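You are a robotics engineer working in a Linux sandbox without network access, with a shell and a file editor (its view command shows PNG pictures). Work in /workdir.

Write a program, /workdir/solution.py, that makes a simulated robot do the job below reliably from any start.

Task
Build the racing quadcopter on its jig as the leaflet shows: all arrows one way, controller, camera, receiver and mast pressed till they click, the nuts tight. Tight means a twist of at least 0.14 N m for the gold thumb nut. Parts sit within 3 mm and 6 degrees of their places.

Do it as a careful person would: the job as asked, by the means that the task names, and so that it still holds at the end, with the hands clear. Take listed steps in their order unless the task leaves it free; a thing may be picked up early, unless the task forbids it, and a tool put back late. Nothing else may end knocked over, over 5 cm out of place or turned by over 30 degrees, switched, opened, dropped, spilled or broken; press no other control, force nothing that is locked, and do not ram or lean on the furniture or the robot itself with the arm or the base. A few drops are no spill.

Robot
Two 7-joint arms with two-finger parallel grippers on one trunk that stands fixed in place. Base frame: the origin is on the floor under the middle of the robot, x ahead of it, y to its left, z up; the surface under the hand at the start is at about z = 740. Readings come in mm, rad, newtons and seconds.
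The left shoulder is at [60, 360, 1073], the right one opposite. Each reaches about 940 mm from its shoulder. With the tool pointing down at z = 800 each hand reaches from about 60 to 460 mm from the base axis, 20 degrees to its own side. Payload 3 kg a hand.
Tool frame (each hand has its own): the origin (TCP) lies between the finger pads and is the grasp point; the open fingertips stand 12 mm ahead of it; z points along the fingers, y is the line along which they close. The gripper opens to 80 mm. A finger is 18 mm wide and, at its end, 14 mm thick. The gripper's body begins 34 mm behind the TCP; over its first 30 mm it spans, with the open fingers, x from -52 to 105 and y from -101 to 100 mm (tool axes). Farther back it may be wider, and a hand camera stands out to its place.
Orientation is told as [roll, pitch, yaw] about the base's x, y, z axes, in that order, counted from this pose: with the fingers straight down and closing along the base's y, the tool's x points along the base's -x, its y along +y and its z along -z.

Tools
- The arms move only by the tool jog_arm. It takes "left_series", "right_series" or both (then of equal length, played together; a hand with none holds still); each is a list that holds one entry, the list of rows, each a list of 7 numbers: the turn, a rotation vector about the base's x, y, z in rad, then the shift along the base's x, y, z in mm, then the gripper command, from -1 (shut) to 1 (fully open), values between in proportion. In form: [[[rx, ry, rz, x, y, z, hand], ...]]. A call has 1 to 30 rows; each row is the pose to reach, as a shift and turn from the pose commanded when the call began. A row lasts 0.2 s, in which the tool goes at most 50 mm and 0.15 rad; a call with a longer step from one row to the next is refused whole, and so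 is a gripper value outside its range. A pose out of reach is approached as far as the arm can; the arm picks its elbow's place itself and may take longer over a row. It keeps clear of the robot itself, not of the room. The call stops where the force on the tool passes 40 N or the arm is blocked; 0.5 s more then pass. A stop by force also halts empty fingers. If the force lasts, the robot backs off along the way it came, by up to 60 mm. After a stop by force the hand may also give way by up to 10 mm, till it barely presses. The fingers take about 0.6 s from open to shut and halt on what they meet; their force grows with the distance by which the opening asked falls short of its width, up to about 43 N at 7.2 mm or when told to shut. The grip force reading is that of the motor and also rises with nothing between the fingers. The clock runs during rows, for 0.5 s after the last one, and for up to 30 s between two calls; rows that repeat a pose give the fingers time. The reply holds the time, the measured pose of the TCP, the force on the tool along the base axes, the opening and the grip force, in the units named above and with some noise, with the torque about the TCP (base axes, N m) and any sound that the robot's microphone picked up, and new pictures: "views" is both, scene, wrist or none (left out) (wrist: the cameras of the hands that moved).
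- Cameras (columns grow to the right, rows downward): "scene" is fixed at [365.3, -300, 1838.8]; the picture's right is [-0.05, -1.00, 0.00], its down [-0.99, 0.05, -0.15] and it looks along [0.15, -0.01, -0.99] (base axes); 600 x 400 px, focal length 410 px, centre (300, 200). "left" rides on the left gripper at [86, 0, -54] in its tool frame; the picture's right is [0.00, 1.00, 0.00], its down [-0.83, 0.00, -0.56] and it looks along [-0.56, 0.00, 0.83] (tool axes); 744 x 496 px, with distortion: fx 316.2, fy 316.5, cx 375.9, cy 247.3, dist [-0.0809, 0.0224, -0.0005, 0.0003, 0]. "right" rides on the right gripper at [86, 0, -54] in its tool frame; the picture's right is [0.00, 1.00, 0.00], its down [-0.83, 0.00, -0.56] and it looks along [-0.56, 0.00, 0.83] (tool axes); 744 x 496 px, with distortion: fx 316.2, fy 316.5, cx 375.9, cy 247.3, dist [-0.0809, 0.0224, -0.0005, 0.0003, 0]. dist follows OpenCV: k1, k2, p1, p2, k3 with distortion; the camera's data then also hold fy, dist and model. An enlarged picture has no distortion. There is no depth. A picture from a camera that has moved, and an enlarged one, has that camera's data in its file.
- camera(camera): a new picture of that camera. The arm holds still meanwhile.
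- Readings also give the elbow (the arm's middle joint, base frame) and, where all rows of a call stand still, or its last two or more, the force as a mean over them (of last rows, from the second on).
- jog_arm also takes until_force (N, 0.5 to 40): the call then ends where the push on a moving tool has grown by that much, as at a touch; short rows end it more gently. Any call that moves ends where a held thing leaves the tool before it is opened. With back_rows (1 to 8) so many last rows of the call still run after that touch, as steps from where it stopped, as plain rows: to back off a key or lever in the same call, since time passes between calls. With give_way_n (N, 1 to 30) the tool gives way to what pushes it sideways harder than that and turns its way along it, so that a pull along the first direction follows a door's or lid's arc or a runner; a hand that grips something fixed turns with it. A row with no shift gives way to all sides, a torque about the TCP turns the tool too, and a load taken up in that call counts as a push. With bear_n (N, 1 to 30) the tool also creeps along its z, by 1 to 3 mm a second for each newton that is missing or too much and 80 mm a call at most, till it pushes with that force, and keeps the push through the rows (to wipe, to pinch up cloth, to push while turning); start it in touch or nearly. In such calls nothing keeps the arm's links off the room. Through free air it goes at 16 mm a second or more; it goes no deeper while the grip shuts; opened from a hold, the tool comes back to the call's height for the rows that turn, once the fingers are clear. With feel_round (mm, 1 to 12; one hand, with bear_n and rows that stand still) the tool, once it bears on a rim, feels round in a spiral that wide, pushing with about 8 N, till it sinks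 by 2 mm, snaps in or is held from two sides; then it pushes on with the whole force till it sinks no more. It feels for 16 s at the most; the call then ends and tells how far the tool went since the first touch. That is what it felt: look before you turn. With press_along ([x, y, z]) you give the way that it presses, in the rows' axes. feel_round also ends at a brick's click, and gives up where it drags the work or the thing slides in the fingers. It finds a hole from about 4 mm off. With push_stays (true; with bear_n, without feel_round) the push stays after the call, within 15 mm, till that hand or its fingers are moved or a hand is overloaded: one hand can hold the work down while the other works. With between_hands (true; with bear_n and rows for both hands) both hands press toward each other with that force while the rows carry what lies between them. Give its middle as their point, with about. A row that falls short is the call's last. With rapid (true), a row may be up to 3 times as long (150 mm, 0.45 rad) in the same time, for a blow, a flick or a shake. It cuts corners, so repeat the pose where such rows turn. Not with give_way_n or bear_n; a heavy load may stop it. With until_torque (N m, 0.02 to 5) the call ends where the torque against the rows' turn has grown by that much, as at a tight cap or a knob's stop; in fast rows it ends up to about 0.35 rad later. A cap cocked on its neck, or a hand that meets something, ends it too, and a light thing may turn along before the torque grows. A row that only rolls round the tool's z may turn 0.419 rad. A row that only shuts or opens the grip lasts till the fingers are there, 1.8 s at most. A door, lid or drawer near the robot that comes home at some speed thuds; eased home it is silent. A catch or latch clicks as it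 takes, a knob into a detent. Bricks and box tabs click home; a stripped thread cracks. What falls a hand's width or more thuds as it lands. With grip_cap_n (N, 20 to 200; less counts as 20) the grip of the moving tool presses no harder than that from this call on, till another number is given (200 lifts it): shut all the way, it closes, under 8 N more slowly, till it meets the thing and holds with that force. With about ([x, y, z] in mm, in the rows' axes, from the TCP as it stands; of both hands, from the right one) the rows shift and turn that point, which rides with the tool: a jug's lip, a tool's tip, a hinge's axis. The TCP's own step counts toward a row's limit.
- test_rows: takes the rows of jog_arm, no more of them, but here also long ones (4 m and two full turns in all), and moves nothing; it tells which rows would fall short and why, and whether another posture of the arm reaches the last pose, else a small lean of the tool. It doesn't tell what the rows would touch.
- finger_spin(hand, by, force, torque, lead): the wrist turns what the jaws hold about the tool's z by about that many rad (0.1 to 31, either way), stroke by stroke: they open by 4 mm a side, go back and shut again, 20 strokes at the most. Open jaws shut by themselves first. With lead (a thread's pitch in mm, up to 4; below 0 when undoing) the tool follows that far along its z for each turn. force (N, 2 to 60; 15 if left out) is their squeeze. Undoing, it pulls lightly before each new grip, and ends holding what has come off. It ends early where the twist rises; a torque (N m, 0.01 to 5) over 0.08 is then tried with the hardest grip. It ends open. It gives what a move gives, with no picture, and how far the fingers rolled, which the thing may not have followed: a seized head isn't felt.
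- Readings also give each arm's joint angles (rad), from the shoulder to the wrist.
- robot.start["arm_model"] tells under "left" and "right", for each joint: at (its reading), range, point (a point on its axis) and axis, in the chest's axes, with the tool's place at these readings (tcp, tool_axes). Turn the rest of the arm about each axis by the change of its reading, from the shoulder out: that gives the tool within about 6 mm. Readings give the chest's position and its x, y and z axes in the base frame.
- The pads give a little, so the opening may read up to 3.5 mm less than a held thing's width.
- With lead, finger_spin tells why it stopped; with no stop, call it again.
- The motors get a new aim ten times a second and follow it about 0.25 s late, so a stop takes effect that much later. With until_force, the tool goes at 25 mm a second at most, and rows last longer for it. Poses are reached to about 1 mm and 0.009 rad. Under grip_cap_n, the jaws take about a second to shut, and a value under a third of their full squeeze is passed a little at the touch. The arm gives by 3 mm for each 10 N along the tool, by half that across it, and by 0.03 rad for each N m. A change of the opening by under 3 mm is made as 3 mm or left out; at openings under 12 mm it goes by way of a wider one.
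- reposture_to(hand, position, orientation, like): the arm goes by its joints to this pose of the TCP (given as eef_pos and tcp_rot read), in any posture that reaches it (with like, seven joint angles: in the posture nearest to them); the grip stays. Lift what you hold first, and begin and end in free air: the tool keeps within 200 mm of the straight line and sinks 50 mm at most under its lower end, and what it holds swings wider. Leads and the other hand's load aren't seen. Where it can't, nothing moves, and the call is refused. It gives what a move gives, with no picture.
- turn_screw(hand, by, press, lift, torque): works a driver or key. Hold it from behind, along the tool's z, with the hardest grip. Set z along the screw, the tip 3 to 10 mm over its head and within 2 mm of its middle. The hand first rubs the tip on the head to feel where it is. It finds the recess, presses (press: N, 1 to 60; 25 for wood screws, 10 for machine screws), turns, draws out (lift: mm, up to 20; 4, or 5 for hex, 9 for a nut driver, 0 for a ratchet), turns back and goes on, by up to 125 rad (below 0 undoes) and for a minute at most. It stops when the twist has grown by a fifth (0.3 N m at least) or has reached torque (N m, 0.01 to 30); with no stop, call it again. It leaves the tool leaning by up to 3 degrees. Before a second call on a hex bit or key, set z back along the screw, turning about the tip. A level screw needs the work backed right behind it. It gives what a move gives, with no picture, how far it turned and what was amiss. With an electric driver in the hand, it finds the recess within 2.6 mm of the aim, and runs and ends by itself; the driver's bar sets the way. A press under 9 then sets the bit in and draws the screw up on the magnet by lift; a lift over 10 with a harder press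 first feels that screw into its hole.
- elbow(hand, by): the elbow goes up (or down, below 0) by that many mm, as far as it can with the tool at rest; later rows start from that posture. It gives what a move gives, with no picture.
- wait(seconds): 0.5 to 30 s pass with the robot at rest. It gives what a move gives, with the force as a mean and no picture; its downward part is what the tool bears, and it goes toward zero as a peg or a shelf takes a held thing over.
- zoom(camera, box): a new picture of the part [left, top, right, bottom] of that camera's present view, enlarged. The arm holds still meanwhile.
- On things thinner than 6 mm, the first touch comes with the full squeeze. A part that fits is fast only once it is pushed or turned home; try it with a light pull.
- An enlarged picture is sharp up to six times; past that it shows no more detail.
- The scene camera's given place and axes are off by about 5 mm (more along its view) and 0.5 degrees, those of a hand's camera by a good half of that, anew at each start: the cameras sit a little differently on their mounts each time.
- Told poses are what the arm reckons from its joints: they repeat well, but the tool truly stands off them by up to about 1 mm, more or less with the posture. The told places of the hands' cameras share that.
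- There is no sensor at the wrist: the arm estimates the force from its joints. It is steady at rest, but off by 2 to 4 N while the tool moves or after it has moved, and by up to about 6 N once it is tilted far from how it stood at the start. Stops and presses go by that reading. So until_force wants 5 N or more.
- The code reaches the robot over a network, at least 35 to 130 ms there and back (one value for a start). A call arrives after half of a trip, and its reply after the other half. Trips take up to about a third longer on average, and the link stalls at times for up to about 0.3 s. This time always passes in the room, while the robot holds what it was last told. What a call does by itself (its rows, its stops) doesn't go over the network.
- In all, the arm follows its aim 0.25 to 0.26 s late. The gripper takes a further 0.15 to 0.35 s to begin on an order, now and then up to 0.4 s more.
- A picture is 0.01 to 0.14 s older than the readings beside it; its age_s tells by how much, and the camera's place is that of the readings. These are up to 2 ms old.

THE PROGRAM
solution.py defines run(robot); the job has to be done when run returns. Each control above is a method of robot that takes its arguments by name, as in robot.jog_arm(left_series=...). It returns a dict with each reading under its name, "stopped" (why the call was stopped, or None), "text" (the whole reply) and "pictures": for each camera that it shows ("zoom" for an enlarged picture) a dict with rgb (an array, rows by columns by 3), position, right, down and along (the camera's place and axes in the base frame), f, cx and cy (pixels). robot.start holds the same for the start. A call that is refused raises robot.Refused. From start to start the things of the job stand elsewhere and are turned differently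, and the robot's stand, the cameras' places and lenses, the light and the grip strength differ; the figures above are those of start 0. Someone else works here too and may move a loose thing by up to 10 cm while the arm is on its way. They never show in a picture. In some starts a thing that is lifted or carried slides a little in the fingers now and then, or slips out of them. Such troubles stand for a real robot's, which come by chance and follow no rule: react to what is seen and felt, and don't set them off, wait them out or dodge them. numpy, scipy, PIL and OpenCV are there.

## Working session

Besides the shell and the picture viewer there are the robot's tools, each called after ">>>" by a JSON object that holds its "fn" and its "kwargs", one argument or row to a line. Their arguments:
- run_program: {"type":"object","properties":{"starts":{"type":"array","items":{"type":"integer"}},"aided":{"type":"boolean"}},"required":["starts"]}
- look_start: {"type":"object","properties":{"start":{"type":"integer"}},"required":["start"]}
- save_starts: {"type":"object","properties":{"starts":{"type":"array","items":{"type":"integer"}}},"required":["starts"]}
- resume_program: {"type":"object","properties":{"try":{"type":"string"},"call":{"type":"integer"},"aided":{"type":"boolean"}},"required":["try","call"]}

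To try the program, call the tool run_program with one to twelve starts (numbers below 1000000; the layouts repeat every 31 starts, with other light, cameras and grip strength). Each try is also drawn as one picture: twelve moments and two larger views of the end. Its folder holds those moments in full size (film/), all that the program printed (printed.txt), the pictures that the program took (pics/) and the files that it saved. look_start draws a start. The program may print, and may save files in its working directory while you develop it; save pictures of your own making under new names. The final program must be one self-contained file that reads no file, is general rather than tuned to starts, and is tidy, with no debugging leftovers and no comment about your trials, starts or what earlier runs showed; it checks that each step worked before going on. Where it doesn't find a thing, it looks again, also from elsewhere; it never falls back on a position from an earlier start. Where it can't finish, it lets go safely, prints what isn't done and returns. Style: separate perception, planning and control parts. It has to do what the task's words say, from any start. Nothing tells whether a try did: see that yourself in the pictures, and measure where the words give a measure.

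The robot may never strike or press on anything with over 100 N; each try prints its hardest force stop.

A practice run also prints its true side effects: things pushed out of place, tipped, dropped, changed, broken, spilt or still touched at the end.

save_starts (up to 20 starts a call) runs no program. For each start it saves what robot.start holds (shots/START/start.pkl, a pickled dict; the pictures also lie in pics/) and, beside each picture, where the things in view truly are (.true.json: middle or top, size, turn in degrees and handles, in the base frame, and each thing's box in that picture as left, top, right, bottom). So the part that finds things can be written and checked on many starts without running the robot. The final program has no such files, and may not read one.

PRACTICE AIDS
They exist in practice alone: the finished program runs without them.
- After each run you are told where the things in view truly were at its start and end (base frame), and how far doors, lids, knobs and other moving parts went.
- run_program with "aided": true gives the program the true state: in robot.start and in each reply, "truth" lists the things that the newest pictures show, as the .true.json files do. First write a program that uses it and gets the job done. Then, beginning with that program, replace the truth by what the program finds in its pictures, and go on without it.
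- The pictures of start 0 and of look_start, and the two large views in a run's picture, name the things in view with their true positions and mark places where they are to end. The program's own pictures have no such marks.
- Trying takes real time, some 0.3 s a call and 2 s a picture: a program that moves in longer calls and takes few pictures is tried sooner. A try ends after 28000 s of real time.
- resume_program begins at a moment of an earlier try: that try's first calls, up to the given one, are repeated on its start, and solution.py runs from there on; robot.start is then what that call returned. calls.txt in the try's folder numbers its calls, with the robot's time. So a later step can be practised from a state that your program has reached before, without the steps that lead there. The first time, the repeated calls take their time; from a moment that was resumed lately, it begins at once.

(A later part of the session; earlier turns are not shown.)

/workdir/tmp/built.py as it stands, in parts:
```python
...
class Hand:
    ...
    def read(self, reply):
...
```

```bash
cd /workdir && ls && wc -l src/*.py
```

```text
__pycache__
bak
build.py
dev.py
devlog.py
pics
runs
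shots
solution.py
src
start0
tmp
worlds
xlib.py
   282 src/a_geometry.py
   202 src/b_models.py
   157 src/c_world.py
   239 src/d_vision.py
   426 src/e_detect.py
   211 src/f_sense.py
    83 src/g_arm.py
   137 src/h_route.py
   243 src/i_grasp.py
   179 src/j_tactics.py
   134 src/k_hand.py
   238 src/l_rig.py
   344 src/m_job.py
  2875 total
```

```bash
cd /workdir && export OMP_NUM_THREADS=1 && (timeout 560 python3 tmp/mock.py 0 1 2 3 4 5 6 7 8 9 10 11 12 13 14 15 > tmp/mockA.txt 2>&1 & timeout 560 python3 tmp/mock.py 16 17 18 19 20 21 22 23 24 25 26 27 28 29 30 > tmp/mockB.txt 2>&1; wait); tail -n 40 tmp/mockA.txt | cut -c1-200; tail -n 40 tmp/mockB.txt | cut -c1-200
```

```text
== 0
   bottomp:l>-26 nut:r>49!690 powerbo:r~-15 receive:r~49 camera:r>-26 camera:r>-26 sim 658 cpu 9
== 1
   deckpla:r> standof:r> bottomp:l> receive:r>-26 camera:r~ camera:r>-26 standof:l>-15 standof:r>-26 nut:r>-15 mast:l> sim 751 cpu 11
== 2
   nut:r>-15 bottomp:l> mast:l>28 nut:l>49!699 orangea:r40 HOE(power board,114,26,683) deckpla:r> receive:r>15 camera:r> camera:r>-26 standof:l> sim 780 cpu 13
== 3
   standof:r> orangea:r40 HOE(nut,104,26,684) bottomp:l> orangea:r> whitear:r> receive:r~49 camera:r>-26 standof:l>-15 nut:l>-15 mast:l> sim 771 cpu 13
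== 4
   standof:r> topplat:r> nut:r>-15 deckpla:l> powerbo:r>15 camera:r>49 standof:l> standof:l>-15 standof:l>15 nut:r>-15 mast:l> sim 759 cpu 12
== 5
   topplat:r> deckpla:r> nut:r>-15 bottomp:l> powerbo:r> receive:r~40 camera:r> camera:r>49 standof:l> standof:r>-26 nut:r>-15 mast:l>-34 sim 794 cpu 11
== 6
   deckpla:r> orangea:r> orangea:r-26 HOE(receiver,114,32,548) standof:r> nut:r> orangea:r-26 HOE(power board,90,17,681) bottomp:l> powerbo:r> camera:r>40 camera:r>-26 standof:l> standof:l>-26 nut:r>-
== 7
   standof:r> nut:r>-15 whitear:r28 HOE(power board,98,17,682) bottomp:l> whitear:r>28 powerbo:r> control:r>-15 camera:r>49 mast:l>-15!689 sim 727 cpu 12
== 8
   standof:r> control:r> powerbo:r>-26!695 standof:l>-34!709 bottomp:r> camera:r~ camera:r>-26 standof:r>-34 nut:r>-15 mast:l>-15 sim 763 cpu 12
== 9
   FAILED search nut 18
   bottomp:r> standof:r> orangea:r40 HOE(camera,114,26,686) orangea:r>15 powerbo:r> receive:r>49 camera:r>-15 standof:r>-26 nut:r>-15 sim 711 cpu 13
== 10
   standof:r> standof:r> bottomp:r> powerbo:r~ camera:r>49 standof:l> standof:l>-26 topplat:l>-15 nut:l>49 sim 743 cpu 11
== 11
   standof:r> control:r>-26!709 orangea:r49 HOE(power board,114,21,684) orangea:r-34 HOE(power board,66,38,666) bottomp:l> receive:r>-15 camera:r> camera:r>49 standof:l> topplat:r>-11 nut:l>-15 mast:l
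== 12
   topplat:r> orangea:r>55 whitear:r> camera:r>-26 standof:l>-26 standof:r>-34 mast:l> sim 713 cpu 11
== 13
   whitear:r40 HOE(controller,83,32,682) bottomp:l> whitear:r> deckpla:l> control:r>-15 receive:r>-15 camera:r>-26 standof:l>-34 mast:l> sim 761 cpu 15
== 14
   topplat:r> nut:r>-15 nut:r>-15 orangea:r28 HOE(white arm,114,26,681) bottomp:l> orangea:r>40 receive:r~49 camera:r> camera:r>-26 standof:l> nut:l> mast:l>-26 sim 818 cpu 15
== 15
== 16
   standof:r> standof:r> nut:r>49 nut:r>-15 nut:r>-15 bottomp:l> whitear:r>-15 whitear:r>-15 powerbo:r>49 receive:r~40 camera:r~-26 camera:r>-26 standof:l>-26 mast:l> sim 873 cpu 15
== 17
   orangea:r-34 HOE(receiver,114,32,341) nut:r>-15 powerbo:r~-26!690 whitear:r>-15 camera:r>49 standof:l>-15 topplat:l> mast:l>-26 sim 757 cpu 12
== 18
   standof:r> nut:r>-15 nut:r>-15 bottomp:l> orangea:r>15 deckpla:l> control:r>28!694 camera:r>-26 standof:r>-26 mast:l>15 sim 730 cpu 11
== 19
   deckpla:r> receive:r~40 mast:l>49!693 bottomp:l> orangea:r> control:r~-15 camera:r>49 standof:r>-15 standof:l>15 nut:r>15 sim 770 cpu 12
== 20
   standof:r> orangea:r40 HOE(power board,114,38,677) orangea:r40 HOE(nut,114,21,670) bottomp:r>-26 whitear:r> deckpla:l> camera:r>-26 standof:l>!692 nut:r>-15 sim 768 cpu 14
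== 21
   standof:r> topplat:r> nut:r> whitear:r40 HOE(power board,98,21,683) whitear:r>15 receive:r>-15 camera:r>49 standof:r>-15 standof:l> nut:l> mast:l> sim 792 cpu 12
== 22
   standof:r> mast:r>49!705 orangea:r40 HOE(receiver,114,32,687) powerbo:r~49!693 camera:r> camera:r>49 standof:l>!689 standof:l>-15 sim 718 cpu 11
== 23
   nut:r>49!695 standof:l>40!704 whitear:r40 HOE(camera,114,26,674) orangea:r> powerbo:r> receive:r>15 camera:r> camera:r>-26 standof:l> standof:l> nut:r>15 mast:l>-15 sim 827 cpu 14
== 24
   camera:r~49!702 bottomp:l>-15 orangea:r>-15!689 orangea:r> camera:r>-26 standof:r>15 standof:l>-15 mast:l>-34!690 sim 738 cpu 10
== 25
   receive:r~49 standof:r> standof:r> whitear:r>-26 bottomp:l>!690 deckpla:l> camera:r> camera:r>-26 mast:l> sim 733 cpu 10
== 26
   bottomp:l>!690 whitear:r> deckpla:r> camera:r~-26 camera:r>-26 standof:r>15 standof:l> nut:r>-26 mast:l>15 sim 759 cpu 10
== 27
   deckpla:r> nut:r>-15 nut:r>-26!697 bottomp:r> powerbo:r>40 camera:r>49 camera:r>-26 standof:l> standof:l>-15 standof:r>-26 topplat:r> nut:l> mast:l>-34 sim 812 cpu 14
== 28
   standof:r> orangea:r28 HOE(nut,45,21,683) bottomp:l> orangea:r> whitear:r> deckpla:r> powerbo:r~-15 camera:r>49 nut:r>-26 nut:r>-15 nut:r>15 mast:l>-15 sim 825 cpu 16
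== 29
   standof:r> standof:l>55 orangea:r28 HOE(nut,114,21,680) nut:r>49 bottomp:l> whitear:r> deckpla:r> powerbo:r> camera:r>-26 standof:l>-34 mast:l> sim 788 cpu 16
== 30
   standof:r> whitear:r28 HOE(nut,45,21,677) standof:l>55!702 bottomp:l>23 powerbo:r> receive:r~40 camera:r>-15 standof:l>-15 nut:r>-26 mast:l> sim 779 cpu 15
```

```bash
cd /workdir && export OMP_NUM_THREADS=1 && cat tmp/mock.py | head -120; (timeout 100 python3 tmp/mock.py -v 15 2>&1 | tail -30 | cut -c1-200) 
```

```text
"""kinematic stand-in for the robot: python3 tmp/mock.py [-v] layouts"""
exec(open('/workdir/tmp/load.py').read())
V='-v' in sys.argv
class L:
    t=0; notes=[]
    def __call__(s,*a):
        if a[0]=='take' and (a[3]!='direct' or abs(a[7])>8): s.notes.append(f"{a[1].replace(' ','')[:7]}:{a[2][0]}{dict(direct='',skew='~',relay='>')[a[3]]}"+(f"{a[7]}" if abs(a[7])>8 else '')+(f"!{a[9]}" if a[9]>688 else ''))
        if a[0]=='stroke': s.notes.append(f'HOE({a[1]},{norm(a[3]):.0f},{a[4]},{a[5]})')
        if V and a[0] in('take','set down','stroke','blocked','tidy'): print(*a,flush=True)
    def say(s,*a): print('   !',*a,flush=True)
    def __getattr__(s,k): return lambda *a:None
log=L(); LIMIT=99; SPINS=6; OFFSET=(0,0)
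def jog(h,steps,**o):
    p0=h.pose; h.stopped=None
    for st in steps:
        q=h.arm.track(h.joints,moved(p0,np.array(st)))
        if q is None or h.arm.slack(q)<-0.9: print('   ! IK fail',h.side,moved(p0,np.array(st))[:3,3]); break
        h.joints=q; h.pose=moved(p0,np.array(st))
    log.t+=.2*len(steps)+.6; h.width=h.opening if h.opening else h.expect
def use(h,tool,**a):
    h.stopped='torque asked for'
    if tool=='reposture_to':
        q=np.array(a['like']); log.t+=.9+1.31*np.abs(q-h.joints).max(); h.joints=q; h.pose=h.arm.forward(q)[0]; h.stopped=None
        if V and abs(q[2])>.1: print('   swivel',q[2])
Hand.jog=jog; Hand.use=use
_p=Handler.pinch
def pinch(s,h,t,g): h.expect=g.pinch.width-1.5; return _p(s,h,t,g)
Handler.pinch=pinch
def inspect(s,h,t):
    t.put(t.pose,.4)
    for o in s.world.loose():
        if o.doubt>1 and norm(o.middle-t.middle)<45: o.put(o.pose,.8)
    return True
Scout.inspect=inspect; Scout.measure_load=lambda s,h,v=None:True; Scout.finds_seated=lambda *a:True; Scout.take_stock=lambda *a:None
Handler.press_home=lambda *a:True
def search(s,kind,near=None): raise Unfinished('search '+kind)
Scout.search=search
def again(s,t,near):
    if not s.look_at(near): print('   ! no view',near)
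    t.put(t.pose,1.5)
Scout.find_again=again; Scout.review=lambda s,t:t.put(t.pose,1.5)
class FV:
    def behind(s,b): return s
Hand.look=lambda h,a=None:FV(); build_fit=lambda w,v:Fit(w.jig.pose,1,0)
def setup(n):
    global J
    class R: start=pickle.load(open(f'shots/{n}/start.pkl','rb'))
    J=Job(R); d=pickle.load(open(f'worlds/{n}.pkl','rb')); w=J.world
    w.things=[Thing(*t) for t in d['things']]; w.jig=w.things[0]; w.level,w.walls,w.clutter=d['level'],d['walls'],d['clutter']
    for h in J.rig.hands.values(): h.pose=PARKS[h.side]; h.joints=h.arm.posture(h.pose)
    J.rig.working=None
    return J
if __name__=='__main__':
  for n in [int(a) for a in sys.argv[1:] if a[0]!='-']:
    setup(n); t0=time.time(); log.t=0; log.notes=[]; print('==',n,flush=True)
    try:
        for seat in SEATS: J.fill(seat)
        J.withdraw()
    except Unfinished as e: print('   FAILED',e,20-len(J.world.open_seats()))
    print('  ',' '.join(log.notes),f'sim {log.t:.0f} cpu {time.time()-t0:.0f}',flush=True)
== 15
tidy nut [ 476. -508.  745.]
   swivel -0.65
   swivel -0.65
take nut right relay [0. 0. 8.] 0.91 [ 475.68 -508.79  754.69] -15 -94 363
   swivel -0.65
   swivel -0.5416666666666667
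   swivel -0.43333333333333335
   swivel -0.325
   swivel -0.21666666666666667
   swivel -0.10833333333333328
set down nut [449.61 -95.15 739.47] -15 -124
tidy receiver [ 722. -508.  747.]
blocked receiver [ 722. -508.  747.] ['receiver']
tidy receiver [ 722. -508.  747.]
blocked receiver [ 722. -508.  747.] ['receiver']
take orange arm right direct [96  0 17] 3.05 [ 420.79 -162.32  765.5 ] 40 149 314
stroke receiver [ 722. -508.  747.] [-27.  42.   0.] 21 504
set down orange arm [423.19 -38.77 739.47] 40 136
tidy receiver [ 695. -466.  747.]
blocked receiver [ 695. -466.  747.] ['receiver']
```

```bash
cd /workdir && cat src/m_job.py src/j_tactics.py
```

```text
# =====================================================================================
# Control, part 3: handling one part
# =====================================================================================

NUT_TORQUE, NUT_LEAD, SPINS = 0.22, 0.8, 4
NUT_GRIP = 15.5  # how high over a nut's underside the tool stands to spin it
STANDS_PROUD = {None: 2.0, "click": 3.5, "thread": 6.2}  # how high over its seat a part may come to rest, by fastening
NUDGES = (0.0, 0.0, 0.015, -0.015)  # how far the part is turned from where it seems to fit, at each try


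class Handler:
    def __init__(self, rig, scout, tactics):
        self.rig, self.scout, self.tactics, self.world = rig, scout, tactics, scout.world

    def approach(self, thing, goal, at_once):
        """Brings a hand to where it sees the part from close by, and returns it; None if there is no way to take it."""
        starts = {side: hand.pose for side, hand in self.rig.hands.items()}
        for side, grasp, _ in itertools.islice(self.tactics.moves(thing, goal, at_once, starts), 6):
            viewpoint = self.rig.planners[side].viewpoint(grasp.pose)
            if self.rig.travel(self.rig.hands[side], viewpoint, grasp.pose):
                return self.rig.hands[side]
        return None

    def take(self, hand, thing, goal, at_once):
        """Picks up the part in front of the hand. Returns the move that it made, or None if the hand is still empty."""
        if not self.scout.inspect(hand, thing):
            log.say("not there", thing.kind, thing.middle.round())  #dev
            return self.scout.find_again(thing, thing.middle)
        for move in itertools.islice(self.tactics.moves(thing, goal, at_once, {hand.side: hand.pose}), 6):
            above = self.rig.planners[hand.side].hover(move.grasp.pose, FULLY_OPEN, None)
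            if self.rig.travel(hand, above, move.grasp.pose):
                log("take", thing.kind, hand.side, "direct" if move.direct else "skew" if move.grasp.pinch.skew else "relay", np.round(move.grasp.pinch.point), round(move.grasp.cost, 2), move.grasp.pose[:3, 3], round(np.arcsin(move.grasp.pose[2, 0]) / DEG), round(heading_of(move.grasp.pose) / DEG), round(hand.arm.stretch(move.grasp.pose)))  #dev
                self.world.misses.append((thing.kind, move.grasp.pinch, thing.middle))
                if self.pinch(hand, thing, move.grasp):
                    self.world.misses.clear()
                    hand.creep(raised(hand.pose, 12), 4)
                    self.rig.lift_clear(hand, 20)
                    self.scout.measure_load(hand)
                    return move
                hand.go(raised(hand.pose, above[2, 3] - hand.pose[2, 3]))
                return self.scout.take_stock([hand.look()])
        return None

    def pinch(self, hand, thing, grasp):
        """Lowers the fingers round the part and shuts them. Returns whether they hold it."""
        height, pinch = grasp.pose[2, 3], grasp.pinch
        feel = "plate" in thing.kind and finger_rise(self.world, grasp.pose[None], grasp.opening, self.world.others(thing))[0] > -1.5
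        hand.grip(grasp.opening)
        if hand.touch(raised(grasp.pose, 3), 5, 9, 0) or hand.touch(raised(grasp.pose, -4 * feel), 1.0, 5, height + 1.5):
            if hand.pose[2, 3] > height + 2 + 1.5 * feel:
                log.say("bumped", thing.kind, (hand.pose - grasp.pose)[:3, 3])  #dev
                return False
            hand.creep(raised(hand.pose, 1.1), 2)
        elif feel:
            hand.creep(grasp.pose, 2)
        load = load_of(thing, hand.pose, pinch)
        hand.grip(0.0)
        log("gripped", hand.width, round(pinch.width, 1))  #dev
        if not (7 if pinch.skew else max(1, pinch.width - 4.5)) < hand.width < pinch.width + 2.5 + 6 * pinch.skew:
            log.say("missed", thing.kind, hand.width)  #dev
            hand.grip(grasp.opening)
            return False
        hand.load, hand.least_width = load, 7 if pinch.skew else max(1, hand.width - 4.5)
        return True

    def let_go(self, hand, thing, opening, pose, doubt):
        hand.load = None
        hand.grip(opening)
        thing.put(pose, doubt)
        hand.creep(raised(hand.pose, 10), 4)
        self.rig.lift_clear(hand)

    def carry(self, hand, plan):
        """Takes the load above the first tool pose of a plan that the arm gets to, and returns the plan's entry.

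        An entry is (tool pose, least height above it, anything else, later tool poses). The plan is made anew if the part slides.
        """
        for _ in range(4):
            for entry in itertools.islice(plan(), 10):
                above = self.rig.planners[hand.side].hover(entry[0], hand.width + 1.5, hand.load, entry[1])
                if self.rig.travel(hand, above, entry[0], *entry[3:]):
                    break
            else:
                return None
            hold = hand.load.hold
            if self.scout.measure_load(hand):
                return entry[0], entry[0] @ hold, entry[2]
        return None

    def set_down(self, hand, goal, avoid=()):
        """Puts the load on a free spot of the table."""
        thing, entry = hand.load.thing, self.carry(hand, lambda: ((tool, 10, pose) for tool, pose in self.tactics.ways_to_be_rid_of(
            hand.side, hand.load, hand.pose, goal, avoid)))
        if entry is None:
            raise Unfinished(f"there is no place to set the {thing.kind} down")
        tool, planned, rest = entry
        log("set down", thing.kind, rest[:3, 3], round(np.arcsin(tool[2, 0]) / DEG), round(heading_of(tool) / DEG))  #dev
        sunk = lowest(thing.shape, planned) - lowest(thing.shape, tool @ hand.load.hold)
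        floor = tool[2, 3] + sunk
        if not hand.touch(raised(tool, sunk + 3), 4, 7, 0):
            hand.touch(raised(tool, sunk - 0.4), 1.2, 6, floor + 1.5)
        load = hand.load
        self.let_go(hand, thing, opening_for(load), rest, 2.0)
        if load.pinch.skew:
            self.scout.find_again(thing, thing.middle)

    def draw_near(self, hand, target):
        """Draws a far part toward the robot with the end of the motor arm in the hand."""
        things = self.world.others(target, hand.load.thing)
        entry = self.carry(hand, lambda: ((stroke.start, 25, stroke.pull, shift(*stroke.pull) @ stroke.start)
                                          for stroke in self.tactics.strokes(target, hand.load, things)))
        if entry:
            _, hoe, pull = entry
            tool = hoe @ inverse(hand.load.hold)
            log("stroke", target.kind, target.middle.round(), pull.round(), round(np.arcsin(hoe[2, 0]) / DEG), round(hand.arm.stretch(tool)))  #dev
            hand.creep(raised(tool, 15), 5)
            if hand.touch(tool, 3, 6, 0):
                tool = raised(tool, hand.pose[2, 3] - tool[2, 3] + 1.5)
            hand.creep(shift(*pull) @ tool, 6, until_force=12)
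            target.put(shift(*(hand.pose - tool)[:2, 3]) @ target.pose, 10.0)
            hand.creep(shift(*-6 * unit(pull) + 12 * UP) @ hand.pose, 4)
        self.set_down(hand, self.tactics.last_seat(hand.load.thing), [target])
        if entry:
            self.scout.find_again(target, target.middle)

    def line_up(self, hand, seat, tool):
        """Measures the load and the build in one picture from just over the pins. Returns the tool's pose for the seat."""
        shape = hand.load.thing.shape
        hand.creep(raised(tool, seat.entry + 6), 5, until_force=9)
        hand.hold_still()
        corners, home = shape.corners * 1.15, self.world.jig.pose @ seat.pose
        view = hand.look(np.vstack([apply(hand.pose @ hand.load.hold, corners), apply(home, corners),
                                    apply(home, box(-35, 35, -35, 35, 0, 0))]))
        self.scout.measure_load(hand, view)
        home = build_fit(self.world, view.behind([(shape, hand.pose @ hand.load.hold)])).pose @ seat.pose
        if seat.kind in ROUND:
            home = home @ turn(z=wrap(heading_of(hand.pose) - heading_of(home @ inverse(hand.load.hold))))
        return home @ inverse(hand.load.hold)

    def lower(self, hand, seat, tool, feel):
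        """Lowers the load over its pins, feeling round for them if need be and allowed. Returns whether it went down."""
        proud = tool[2, 3] + STANDS_PROUD[seat.fastening]
        for height in (4.0, 2.2, 0.8):
            hand.creep(raised(tool, seat.entry + height), 3)
        hand.sounds = ""
        if not hand.touch(raised(tool, seat.entry - 4), 1.0, 6, proud):
            hand.touch(raised(tool, -2.5), 3, 9, proud)
        elif feel and hand.pose[2, 3] > proud:
            hand.jog(np.zeros((2, 6)), bear_n=9, feel_round=3)
            log.say("felt", seat.kind, (hand.pose - tool)[:3, 3], hand.stopped)  #dev
            if norm((hand.pose - tool)[:2, 3]) > 4.5:  # it slid off beside the pins
                return False
            tool[:2, 3] = hand.pose[:2, 3]
        log("  down", step_between(tool, hand.pose) * [1, 1, 1, 57, 57, 57], hand.force)  #dev
        return hand.pose[2, 3] < proud

    def press_home(self, hand, tool):
        """Presses the load, harder each time, and returns whether it clicked."""
        for force in (27, 31, 34):
            if not hand.sounds:
                hand.creep(raised(tool, -14), 1.5, until_force=force)
                log("  pressed", step_between(tool, hand.pose) * [1, 1, 1, 57, 57, 57], hand.force, hand.sounds)  #dev
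        return bool(hand.sounds)

    def tighten(self, hand, opening, home):
        """Lets the nut go on its stud, centres the fingers on it and runs it down. Returns whether it stayed on the stud.

        The hand never lifts a nut that it has spun, as the whole build would come along.
        """
        load, hand.load = hand.load, None
        x, y, height = (hand.pose @ load.hold)[:3, 3]
        tool = flat(x, y, height + NUT_GRIP, heading_of(hand.pose)) @ TOOL_DOWN
        for _ in range(3):
            hand.grip(opening)
            hand.creep(tool, 3)
            hand.grip(0.0)
            log("  nut", hand.width, hand.pose[:3, 3] - home[:3, 3])  #dev
            if abs(hand.width - load.pinch.width) > 3.5:
                return False
            for _ in range(SPINS):
                hand.use("finger_spin", by=25, force=15, torque=NUT_TORQUE, lead=NUT_LEAD)
                log("  spun", hand.pose[:3, 3] - home[:3, 3], hand.stopped)  #dev
                if hand.stopped:
                    break
            if SPINS < 3: return True  #dev
            if "torque asked for" in (hand.stopped or ""):
                return True
            log.say("not tight", hand.stopped)  #dev
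            tool[2, 3] = np.clip(hand.pose[2, 3], home[2, 3] + NUT_GRIP, height + NUT_GRIP)
        print("A nut may not be tight.")
        return True

    def leave_on_seat(self, hand, seat, opening):
        """Lets go of a part that has gone down its pins, and makes sure that it sits there."""
        thing, home = hand.load.thing, self.world.jig.pose @ seat.pose
        seated = seat.fastening != "thread" or self.tighten(hand, opening, home)
        self.let_go(hand, thing, opening, home, 0.0)
        if seated and (seat.fastening or self.scout.finds_seated(hand, seat)):
            thing.seat = seat
            log("SEATED", seat.kind)  #dev
        else:
            log.say("not seated", seat.kind)  #dev
            self.scout.find_again(thing, thing.middle)

    def fit(self, hand, seat):
        """Brings the load over its pins, lowers it onto them and makes it fast; if that fails, sets it aside."""
        world, thing, planner = self.world, hand.load.thing, self.rig.planners[hand.side]
        for tool, opening in itertools.islice(self.tactics.seat_poses(seat, hand.load, hand.pose), 6):
            above = planner.hover(raised(tool, seat.entry), hand.width + 1.5, hand.load)
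            if self.rig.travel(hand, above, tool):
                break
        else:
            return self.set_down(hand, seat)
        home = world.jig.pose @ seat.pose
        for number, nudge in enumerate(NUDGES):
            tool = moved(self.line_up(hand, seat, tool), [0, 0, 0, 0, 0, nudge])
            seated = shift(*(home - tool @ hand.load.hold)[:3, 3]) @ tool
            if hand.load.pinch.skew or hand_rise(world, seated[None], opening, world.others(thing))[0] > 2:
                log.say("slid too far", seat.kind)  #dev
                break
            if self.lower(hand, seat, tool, number > 0) and (seat.fastening != "click" or self.press_home(hand, tool)):
                return self.leave_on_seat(hand, seat, opening)
            log.say("no entry", seat.kind, round(hand.pose[2, 3] - tool[2, 3], 1))  #dev
            hand.creep(raised(hand.pose, tool[2, 3] + seat.entry + 4 - hand.pose[2, 3]), 4)
        self.rig.lift_clear(hand, 10)
        return self.set_down(hand, seat)


# =====================================================================================
# Control, part 4: the order of work
# =====================================================================================

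TABLE_LEVEL = 740.0  # roughly; the jig's pictures tell it better


class Job:
    def __init__(self, robot):
        self.world = World(TABLE_LEVEL)
        log.world = self.world  #dev
        self.rig = Rig(robot, self.world)
        self.scout, self.tactics = Scout(self.rig, self.world), Tactics(self.world, self.rig.planners)
        self.handler = Handler(self.rig, self.scout, self.tactics)
        self.tidied = Counter()

    def advance(self, thing, goal, at_once, waiting=()):
        """One step toward using a part for its goal or, if not at once, toward having it ready on a free spot.

        Waiting are the parts for whose sake this is done. Returns whether there was anything that could be done.
        """
        cover = [other for other in self.world.loose() if other not in (thing, *waiting) and other.lies_on(thing)]
        hand = None if cover else self.handler.approach(thing, goal, at_once)
        if hand is None:
            return self.make_way(thing, cover, (*waiting, thing))
        place = thing.middle
        try:
            move = self.handler.take(hand, thing, goal, at_once)
            if move and move.direct:
                (self.handler.draw_near if isinstance(goal, Thing) else self.handler.fit)(hand, goal)
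            elif move:
                self.handler.set_down(hand, goal, waiting)
        except Dropped:
            log.say("dropped", thing.kind, hand.pose[:3, 3].round())  #dev
            hand.load = None
            self.scout.find_again(thing, np.r_[hand.pose[:2, 3], self.world.level])
        if "plate" in thing.kind and self.scout.missing_kinds():
            self.scout.take_stock(self.scout.look_at(place))
        return True

    def move_aside(self, blockers, waiting):
        return any(self.advance(other, self.tactics.last_seat(other), False, waiting)
                   for other in sorted(blockers or [], key=lambda other: other.middle[0]) if other not in waiting)

    def make_way(self, thing, cover, waiting):
        """One step toward getting at a part: moves another one aside, looks again, or draws it nearer with a motor arm."""
        tactics, hoes = self.tactics, [hoe for hoe in self.world.loose(*HOES) if hoe not in waiting]
        log("blocked", thing.kind, thing.middle.round(), [other.kind for other in waiting])  #dev
        if len(waiting) > 4:
            return False
        if self.move_aside(cover or tactics.pinch_blockers(thing), waiting):
            return True
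        if thing.doubt > SECOND_LOOK:
            self.scout.review(thing)
            return True
        blockers = tactics.stroke_blockers(thing) if hoes and not cover else None
        log("  stroke blockers", blockers and [other.kind for other in blockers])  #dev
        if blockers is None:
            return False
        start = self.rig.hands[tactics.nearest_side(thing)].pose
        return self.move_aside(blockers, waiting) or any(self.advance(hoe, thing, True, waiting) for hoe in sorted(
            hoes, key=lambda hoe: norm(hoe.middle - thing.middle) + 500 * tactics.awkward(hoe)
            - 1000 * any(tactics.direct_moves(hoe, thing, start))))

    def tidy(self, seat):
        """Moves those parts to free spots that lie on the jig, or that would be hard to take at their turn."""
        stuck = []
        while True:
            things = [thing for thing in self.world.loose()
                      if thing not in stuck and self.tidied[thing.kind] < 6 + 3 * KIT[thing.kind]
                      and (thing.reaches_over(self.world.jig) and thing.kind != seat.kind or self.tactics.awkward(thing))]
            if not things:
                return
            thing = min(things, key=lambda thing: thing.middle[0])
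            log("tidy", thing.kind, thing.middle.round())  #dev
            if self.advance(thing, self.tactics.last_seat(thing), False):
                self.tidied[thing.kind] += 1
            else:
                stuck.append(thing)

    def fill(self, seat):
        home, tried = (self.world.jig.pose @ seat.pose)[:3, 3], Counter()
        for _ in range(16):
            self.tidy(seat)
            if not self.world.loose(seat.kind):
                self.scout.search(seat.kind)
            if not self.world.loose(seat.kind):
                raise Unfinished(f"no {seat.kind} is to be seen")
            things = sorted(self.world.loose(seat.kind), key=lambda thing: norm(thing.middle - home) + 60 * tried[thing])
            tried[things[0]] += 1
            if not any(self.advance(thing, seat, True) for thing in things):
                raise Unfinished(f"the {seat.kind} cannot be reached")
            if self.world.occupant(seat):
                return
        raise Unfinished(f"the {seat.kind} does not go onto its place")

    def withdraw(self):
        """Lowers whatever a hand still holds until it meets something, lets go, and parks the hand."""
        hand = self.rig.working
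        if hand and hand.load:
            load, hand.load = hand.load, None
            hand.touch(raised(hand.pose, self.world.level - hand.pose[2, 3]), 6, 6, 0)
            hand.grip(opening_for(load))
        with contextlib.suppress(Unfinished):
            self.rig.park()


def run(robot):
    job = Job(robot)
    try:
        job.scout.survey()
        for seat in SEATS[:LIMIT]:
            job.fill(seat)
    except Unfinished as trouble:
        print(f"Stopped: {trouble}. Not fitted: {', '.join(seat.kind for seat in job.world.open_seats())}.")
    job.withdraw()
# =====================================================================================
# Planning, part 4: what to do next with a part.
# A goal is what the part is wanted for: a seat to fill, or a far part to draw nearer with it.
# =====================================================================================

Move = namedtuple("Move", "side grasp direct")  # direct: in this grasp the part can serve its goal at once


def turn_between(start, end):
    return norm(step_between(start, end)[3:])


class Tactics:
    def __init__(self, world, planners):
        self.world, self.planners, self.verdicts = world, planners, {}

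    def nearest_side(self, thing):
        return min(self.planners, key=lambda side: norm(thing.middle - self.planners[side].arm.shoulder))

    def side_for(self, goal):
        return self.nearest_side(goal) if isinstance(goal, Thing) else "right"

    def last_seat(self, thing):
        return self.world.open_seats(thing.kind)[-1]

    def strain(self, side, pose):
        return strain(self.planners[side].arm.stretch(pose))

    def easy(self, side, grasp):
        return grasp.roomy and self.strain(side, grasp.pose) == 0

    def can_take(self, side, grasp):
        """Whether the arm gets to the grasp, to the place above it, and to the place from which it looks at it."""
        planner = self.planners[side]
        if not planner.reaches(grasp.pose):
            return False
        poses = planner.viewpoint(grasp.pose), planner.hover(grasp.pose, FULLY_OPEN, None)
        return poses[0] is not None and planner.reaches(*poses, grasp.pose)

    def all_grasps(self, thing, things):
        """Pairs of side and grasp that are not plainly too far; the skew ones come last."""
        for pinches in (PINCHES[thing.kind], skew_pinches(thing)):
            for grasp, side in itertools.product(grasps(self.world, thing, things, pinches), ("right", "left")):
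                if self.planners[side].arm.stretch(grasp.pose) < WRIST_REACH:
                    yield side, grasp

    def seat_poses(self, seat, load, start):
        """The (tool pose, opening to let go) pairs with which the right hand can seat the load, best first."""
        options = seat_options(self.world, seat, load)
        options.sort(key=lambda option: option[0] + 0.1 * turn_between(start, option[1]) + 0.15 * abs(heading_of(option[1])))
        return ((pose, opening) for _, pose, opening in options if self.planners["right"].reaches(pose))

    def strokes(self, target, load, things):
        """The strokes on a far part that the nearer arm can make with this load, best first."""
        planner = self.planners[self.nearest_side(target)]
        for start, pull, cost in itertools.islice(strokes(self.world, load, target, planner.arm, things), 40):
            if planner.reaches(start, raised(start, 40)):
                pulls = (pull, pull * min(1, 45 / norm(pull)))
                yield from itertools.islice(
                    (Stroke(start, pull, cost) for pull in pulls if planner.reaches(start, shift(*pull) @ start)), 1)

    def least_stroke_cost(self, target):
        """What the best stroke on a far part would cost, however the motor arm had to be held for it."""
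        case = "stroke", len(self.world.fixed()), *np.round(np.ravel([thing.middle for thing in [target] + self.world.loose()
                                                                     if thing.kind not in HOES]) / 4)
        if case not in self.verdicts:
            things = self.world.others(target, *self.world.loose(*HOES))
            firsts = [next(self.strokes(target, load, things), None) for load in hoe_loads()]
            self.verdicts[case] = min((stroke.cost for stroke in firsts if stroke), default=np.inf)
        return self.verdicts[case]

    def serves(self, thing, grasp, goal):
        load = load_of(thing, grasp.pose, grasp.pinch)
        if isinstance(goal, Thing):
            stroke = is_hoe(load) and next(self.strokes(goal, load, self.world.others(thing, goal)), None)
            return stroke and stroke.cost < self.least_stroke_cost(goal) + 1.5
        return grasp.firm and any(self.seat_poses(goal, load, grasp.pose))

    def first_release(self, thing, grasp):
        load = load_of(thing, grasp.pose, grasp.pinch)
        return next(iter(releases(self.world.level, load)), None)

    def promising(self, thing, goal, things):
        """Whether a part that lay there could next be used for the goal, or at least be turned toward upright."""
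        side, turns = self.side_for(goal), turns_to_upright(thing.kind)[rest_of(thing.kind, thing.pose)]
        for grasp in grasps(self.world, thing, things, PINCHES[thing.kind]):
            if self.easy(side, grasp):
                release = turns and self.first_release(thing, grasp)
                useful = release and release.turns < turns if turns else self.serves(thing, grasp, goal)
                if useful and self.can_take(side, grasp):
                    return True
        return False

    def set_downs(self, side, load, start, goal, avoid=(), picky=True):
        """Tool poses at which to let go of the load, each with the part's pose then; if picky, one nearer to its goal."""
        world, thing, planner = self.world, load.thing, self.planners[side]
        things = world.others(thing)
        later = things + ([] if isinstance(goal, Thing) else world.to_come(goal))
        spots = free_spots(world, thing, [planner.arm.shoulder, self.planners[self.side_for(goal)].arm.shoulder], avoid)
        for release, spot in itertools.product(releases(world.level, load)[:2], spots):
            ahead = heading_of(start) - heading_of(release.pose @ inverse(load.hold))
            frames = np.array([flat(*spot, 0, ahead + k * np.pi / 6) for k in sorted(range(-6, 6), key=abs)])
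            tools, points = frames @ release.pose @ inverse(load.hold), placed(frames @ release.rest, part_points(thing.kind))
            free = world.heights(points[..., :2], ROOMY, things).max(1) < world.level + 1
            free &= (world.clutter_at(points) > world.level + 1).mean(1) < 0.1
            free &= hand_rise(world, tools, opening_for(load), things, WIDE) < 0.6
            usable = ((tool, frame @ release.rest) for frame, tool in zip(frames[free], tools[free])
                      if self.strain(side, tool) == 0 and planner.reaches(tool, raised(tool, 80))
                      and (not picky or self.promising(Thing(thing.kind, frame @ release.rest, 2.0), goal, later)))
            yield from itertools.islice(usable, 2)

    def ways_to_be_rid_of(self, side, load, start, goal, avoid):
        """Set-downs that bring the load nearer to its goal, then any others, and last the place that it came from."""
        for picky in (True, False):
            yield from itertools.islice(self.set_downs(side, load, start, goal, avoid, picky), 4)
        tool = load.thing.pose @ inverse(load.hold)
        rise = max(0.0, hand_rise(self.world, tool[None], load.pinch.width, self.world.others(load.thing))[0])
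        if rise < 6:
            yield raised(tool, rise), load.thing.pose

    def direct_moves(self, thing, goal, start):
        side, options = self.side_for(goal), grasps(self.world, thing, self.world.others(thing), PINCHES[thing.kind])
        for grasp in sorted(options, key=lambda grasp: self.effort(side, grasp, start)):
            if self.strain(side, grasp.pose) < 3 and self.serves(thing, grasp, goal) and self.can_take(side, grasp):
                yield Move(side, grasp, True)

    def effort(self, side, grasp, start):
        return (grasp.cost + 0.25 * turn_between(start, grasp.pose) + 0.1 * abs(heading_of(grasp.pose))
                + self.strain(side, grasp.pose) + (side == "left") * (0.3 + max(0.0, -grasp.pose[1, 3]) / 150))

    def moves(self, thing, goal, at_once, starts):
        """The ways to take a part with the hands that stand at these starts, best first."""
        if at_once and self.side_for(goal) in starts:
            yield from self.direct_moves(thing, goal, starts[self.side_for(goal)])
        ranked = []
        for side, grasp in self.all_grasps(thing, self.world.others(thing)):
            release = side in starts and self.first_release(thing, grasp)
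            if release:
                ranked.append((10 * release.turns + release.cost + self.effort(side, grasp, starts[side]), side, grasp))
        reachable = (entry for entry in sorted(ranked, key=lambda entry: entry[0]) if self.can_take(*entry[1:]))
        for _, side, grasp in itertools.islice(reachable, 12):
            load = load_of(thing, grasp.pose, grasp.pinch)
            if any(self.set_downs(side, load, grasp.pose, goal)):
                yield Move(side, grasp, False)

    def awkward(self, thing):
        """Whether a part would be hard to take, if it stayed where it is until its turn."""
        place = thing.kind, *np.round(thing.middle / 4)
        if place not in self.verdicts:
            later = self.world.fixed() + self.world.to_come(self.last_seat(thing))
            self.verdicts[place] = not any(self.easy(side, grasp) and self.can_take(side, grasp)
                                           for side, grasp in self.all_grasps(thing, later))
        return self.verdicts[place]

    def fewest_in_the_way(self, thing, ways):
        """The loose parts that block that one of the ways which has the fewest; a way is a test for one part."""
        near = [other for other in self.world.loose() if other is not thing and norm(other.middle - thing.middle) < 330]
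        return min(([other for other in near if blocks(other)] for blocks in itertools.islice(ways, 25)), key=len, default=None)

    def pinch_blockers(self, thing):
        """The loose parts that keep the hands from a part; None if no hand would reach it even without them."""
        return self.fewest_in_the_way(thing, (
            lambda other, grasp=grasp: hand_rise(self.world, grasp.pose[None], grasp.opening, [other])[0] > 0.05
            for side, grasp in self.all_grasps(thing, self.world.fixed())
            if self.planners[side].reaches(grasp.pose)))

    def stroke_blockers(self, target):
        """The loose parts that are in the way of drawing a far part nearer; None if it cannot be done anyhow."""
        def blocks(other, stroke, load):
            shares = np.linspace(0, min(1, 70 / norm(stroke.pull)), 8)[:, None, None]
            hand = np.vstack([apply(load.hold, part_points(load.thing.kind)), finger_points(load.pinch.width), PALM_POINTS])
            points = np.vstack([apply(target.pose, part_points(target.kind)) + UP, apply(stroke.start, hand)])
            points = points + shares * stroke.pull
            return (other.heights(points, WIDE + 2) > points[..., 2] - 3).any()

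        options = [(stroke, load) for load in hoe_loads()
                   for stroke in itertools.islice(self.strokes(target, load, self.world.fixed()), 3)]
        options.sort(key=lambda option: option[0].cost)
        return self.fewest_in_the_way(target, (functools.partial(blocks, stroke=stroke, load=load) for stroke, load in options))
```

```bash
cd /workdir && export OMP_NUM_THREADS=1 && cat > tmp/fh.py <<'E'
import faulthandler,sys
faulthandler.dump_traceback_later(int(sys.argv.pop(1)),repeat=False,exit=True)
exec(open('/workdir/tmp/mock.py').read())
E
timeout 200 python3 tmp/fh.py 40 -v 15 2>&1 | tail -40 | cut -c1-200
```

```text
   swivel -0.65
   swivel -0.65
take nut right relay [0. 0. 8.] 0.91 [ 475.68 -508.79  754.69] -15 -94 363
   swivel -0.65
   swivel -0.5416666666666667
   swivel -0.43333333333333335
   swivel -0.325
   swivel -0.21666666666666667
   swivel -0.10833333333333328
set down nut [449.61 -95.15 739.47] -15 -124
tidy receiver [ 722. -508.  747.]
blocked receiver [ 722. -508.  747.] ['receiver']
tidy receiver [ 722. -508.  747.]
blocked receiver [ 722. -508.  747.] ['receiver']
take orange arm right direct [96  0 17] 3.05 [ 420.79 -162.32  765.5 ] 40 149 314
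stroke receiver [ 722. -508.  747.] [-27.  42.   0.] 21 504
set down orange arm [423.19 -38.77 739.47] 40 136
tidy receiver [ 695. -466.  747.]
blocked receiver [ 695. -466.  747.] ['receiver']
Timeout (0:00:40)!
Thread 0x00007eff7db50780 (most recent call first):
  File "/workdir/src/c_world.py", line 13 in looked_up
  File "/workdir/src/c_world.py", line 43 in heights
  File "/workdir/src/c_world.py", line 110 in heights
  File "/workdir/src/i_grasp.py", line 226 in strokes
  File "/workdir/src/j_tactics.py", line 56 in strokes
  File "/workdir/src/j_tactics.py", line 75 in serves
  File "/workdir/src/j_tactics.py", line 89 in promising
  File "/workdir/src/j_tactics.py", line 109 in <genexpr>
  File "/workdir/src/j_tactics.py", line 110 in set_downs
  File "/workdir/src/j_tactics.py", line 143 in moves
  File "/workdir/src/m_job.py", line 18 in approach
  File "/workdir/src/m_job.py", line 251 in advance
  File "/workdir/src/m_job.py", line 289 in <genexpr>
  File "/workdir/src/m_job.py", line 289 in make_way
  File "/workdir/src/m_job.py", line 253 in advance
  File "/workdir/src/m_job.py", line 304 in tidy
  File "/workdir/src/m_job.py", line 312 in fill
  File "<string>", line 57 in <module>
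  File "/workdir/tmp/fh.py", line 3 in <module>
```

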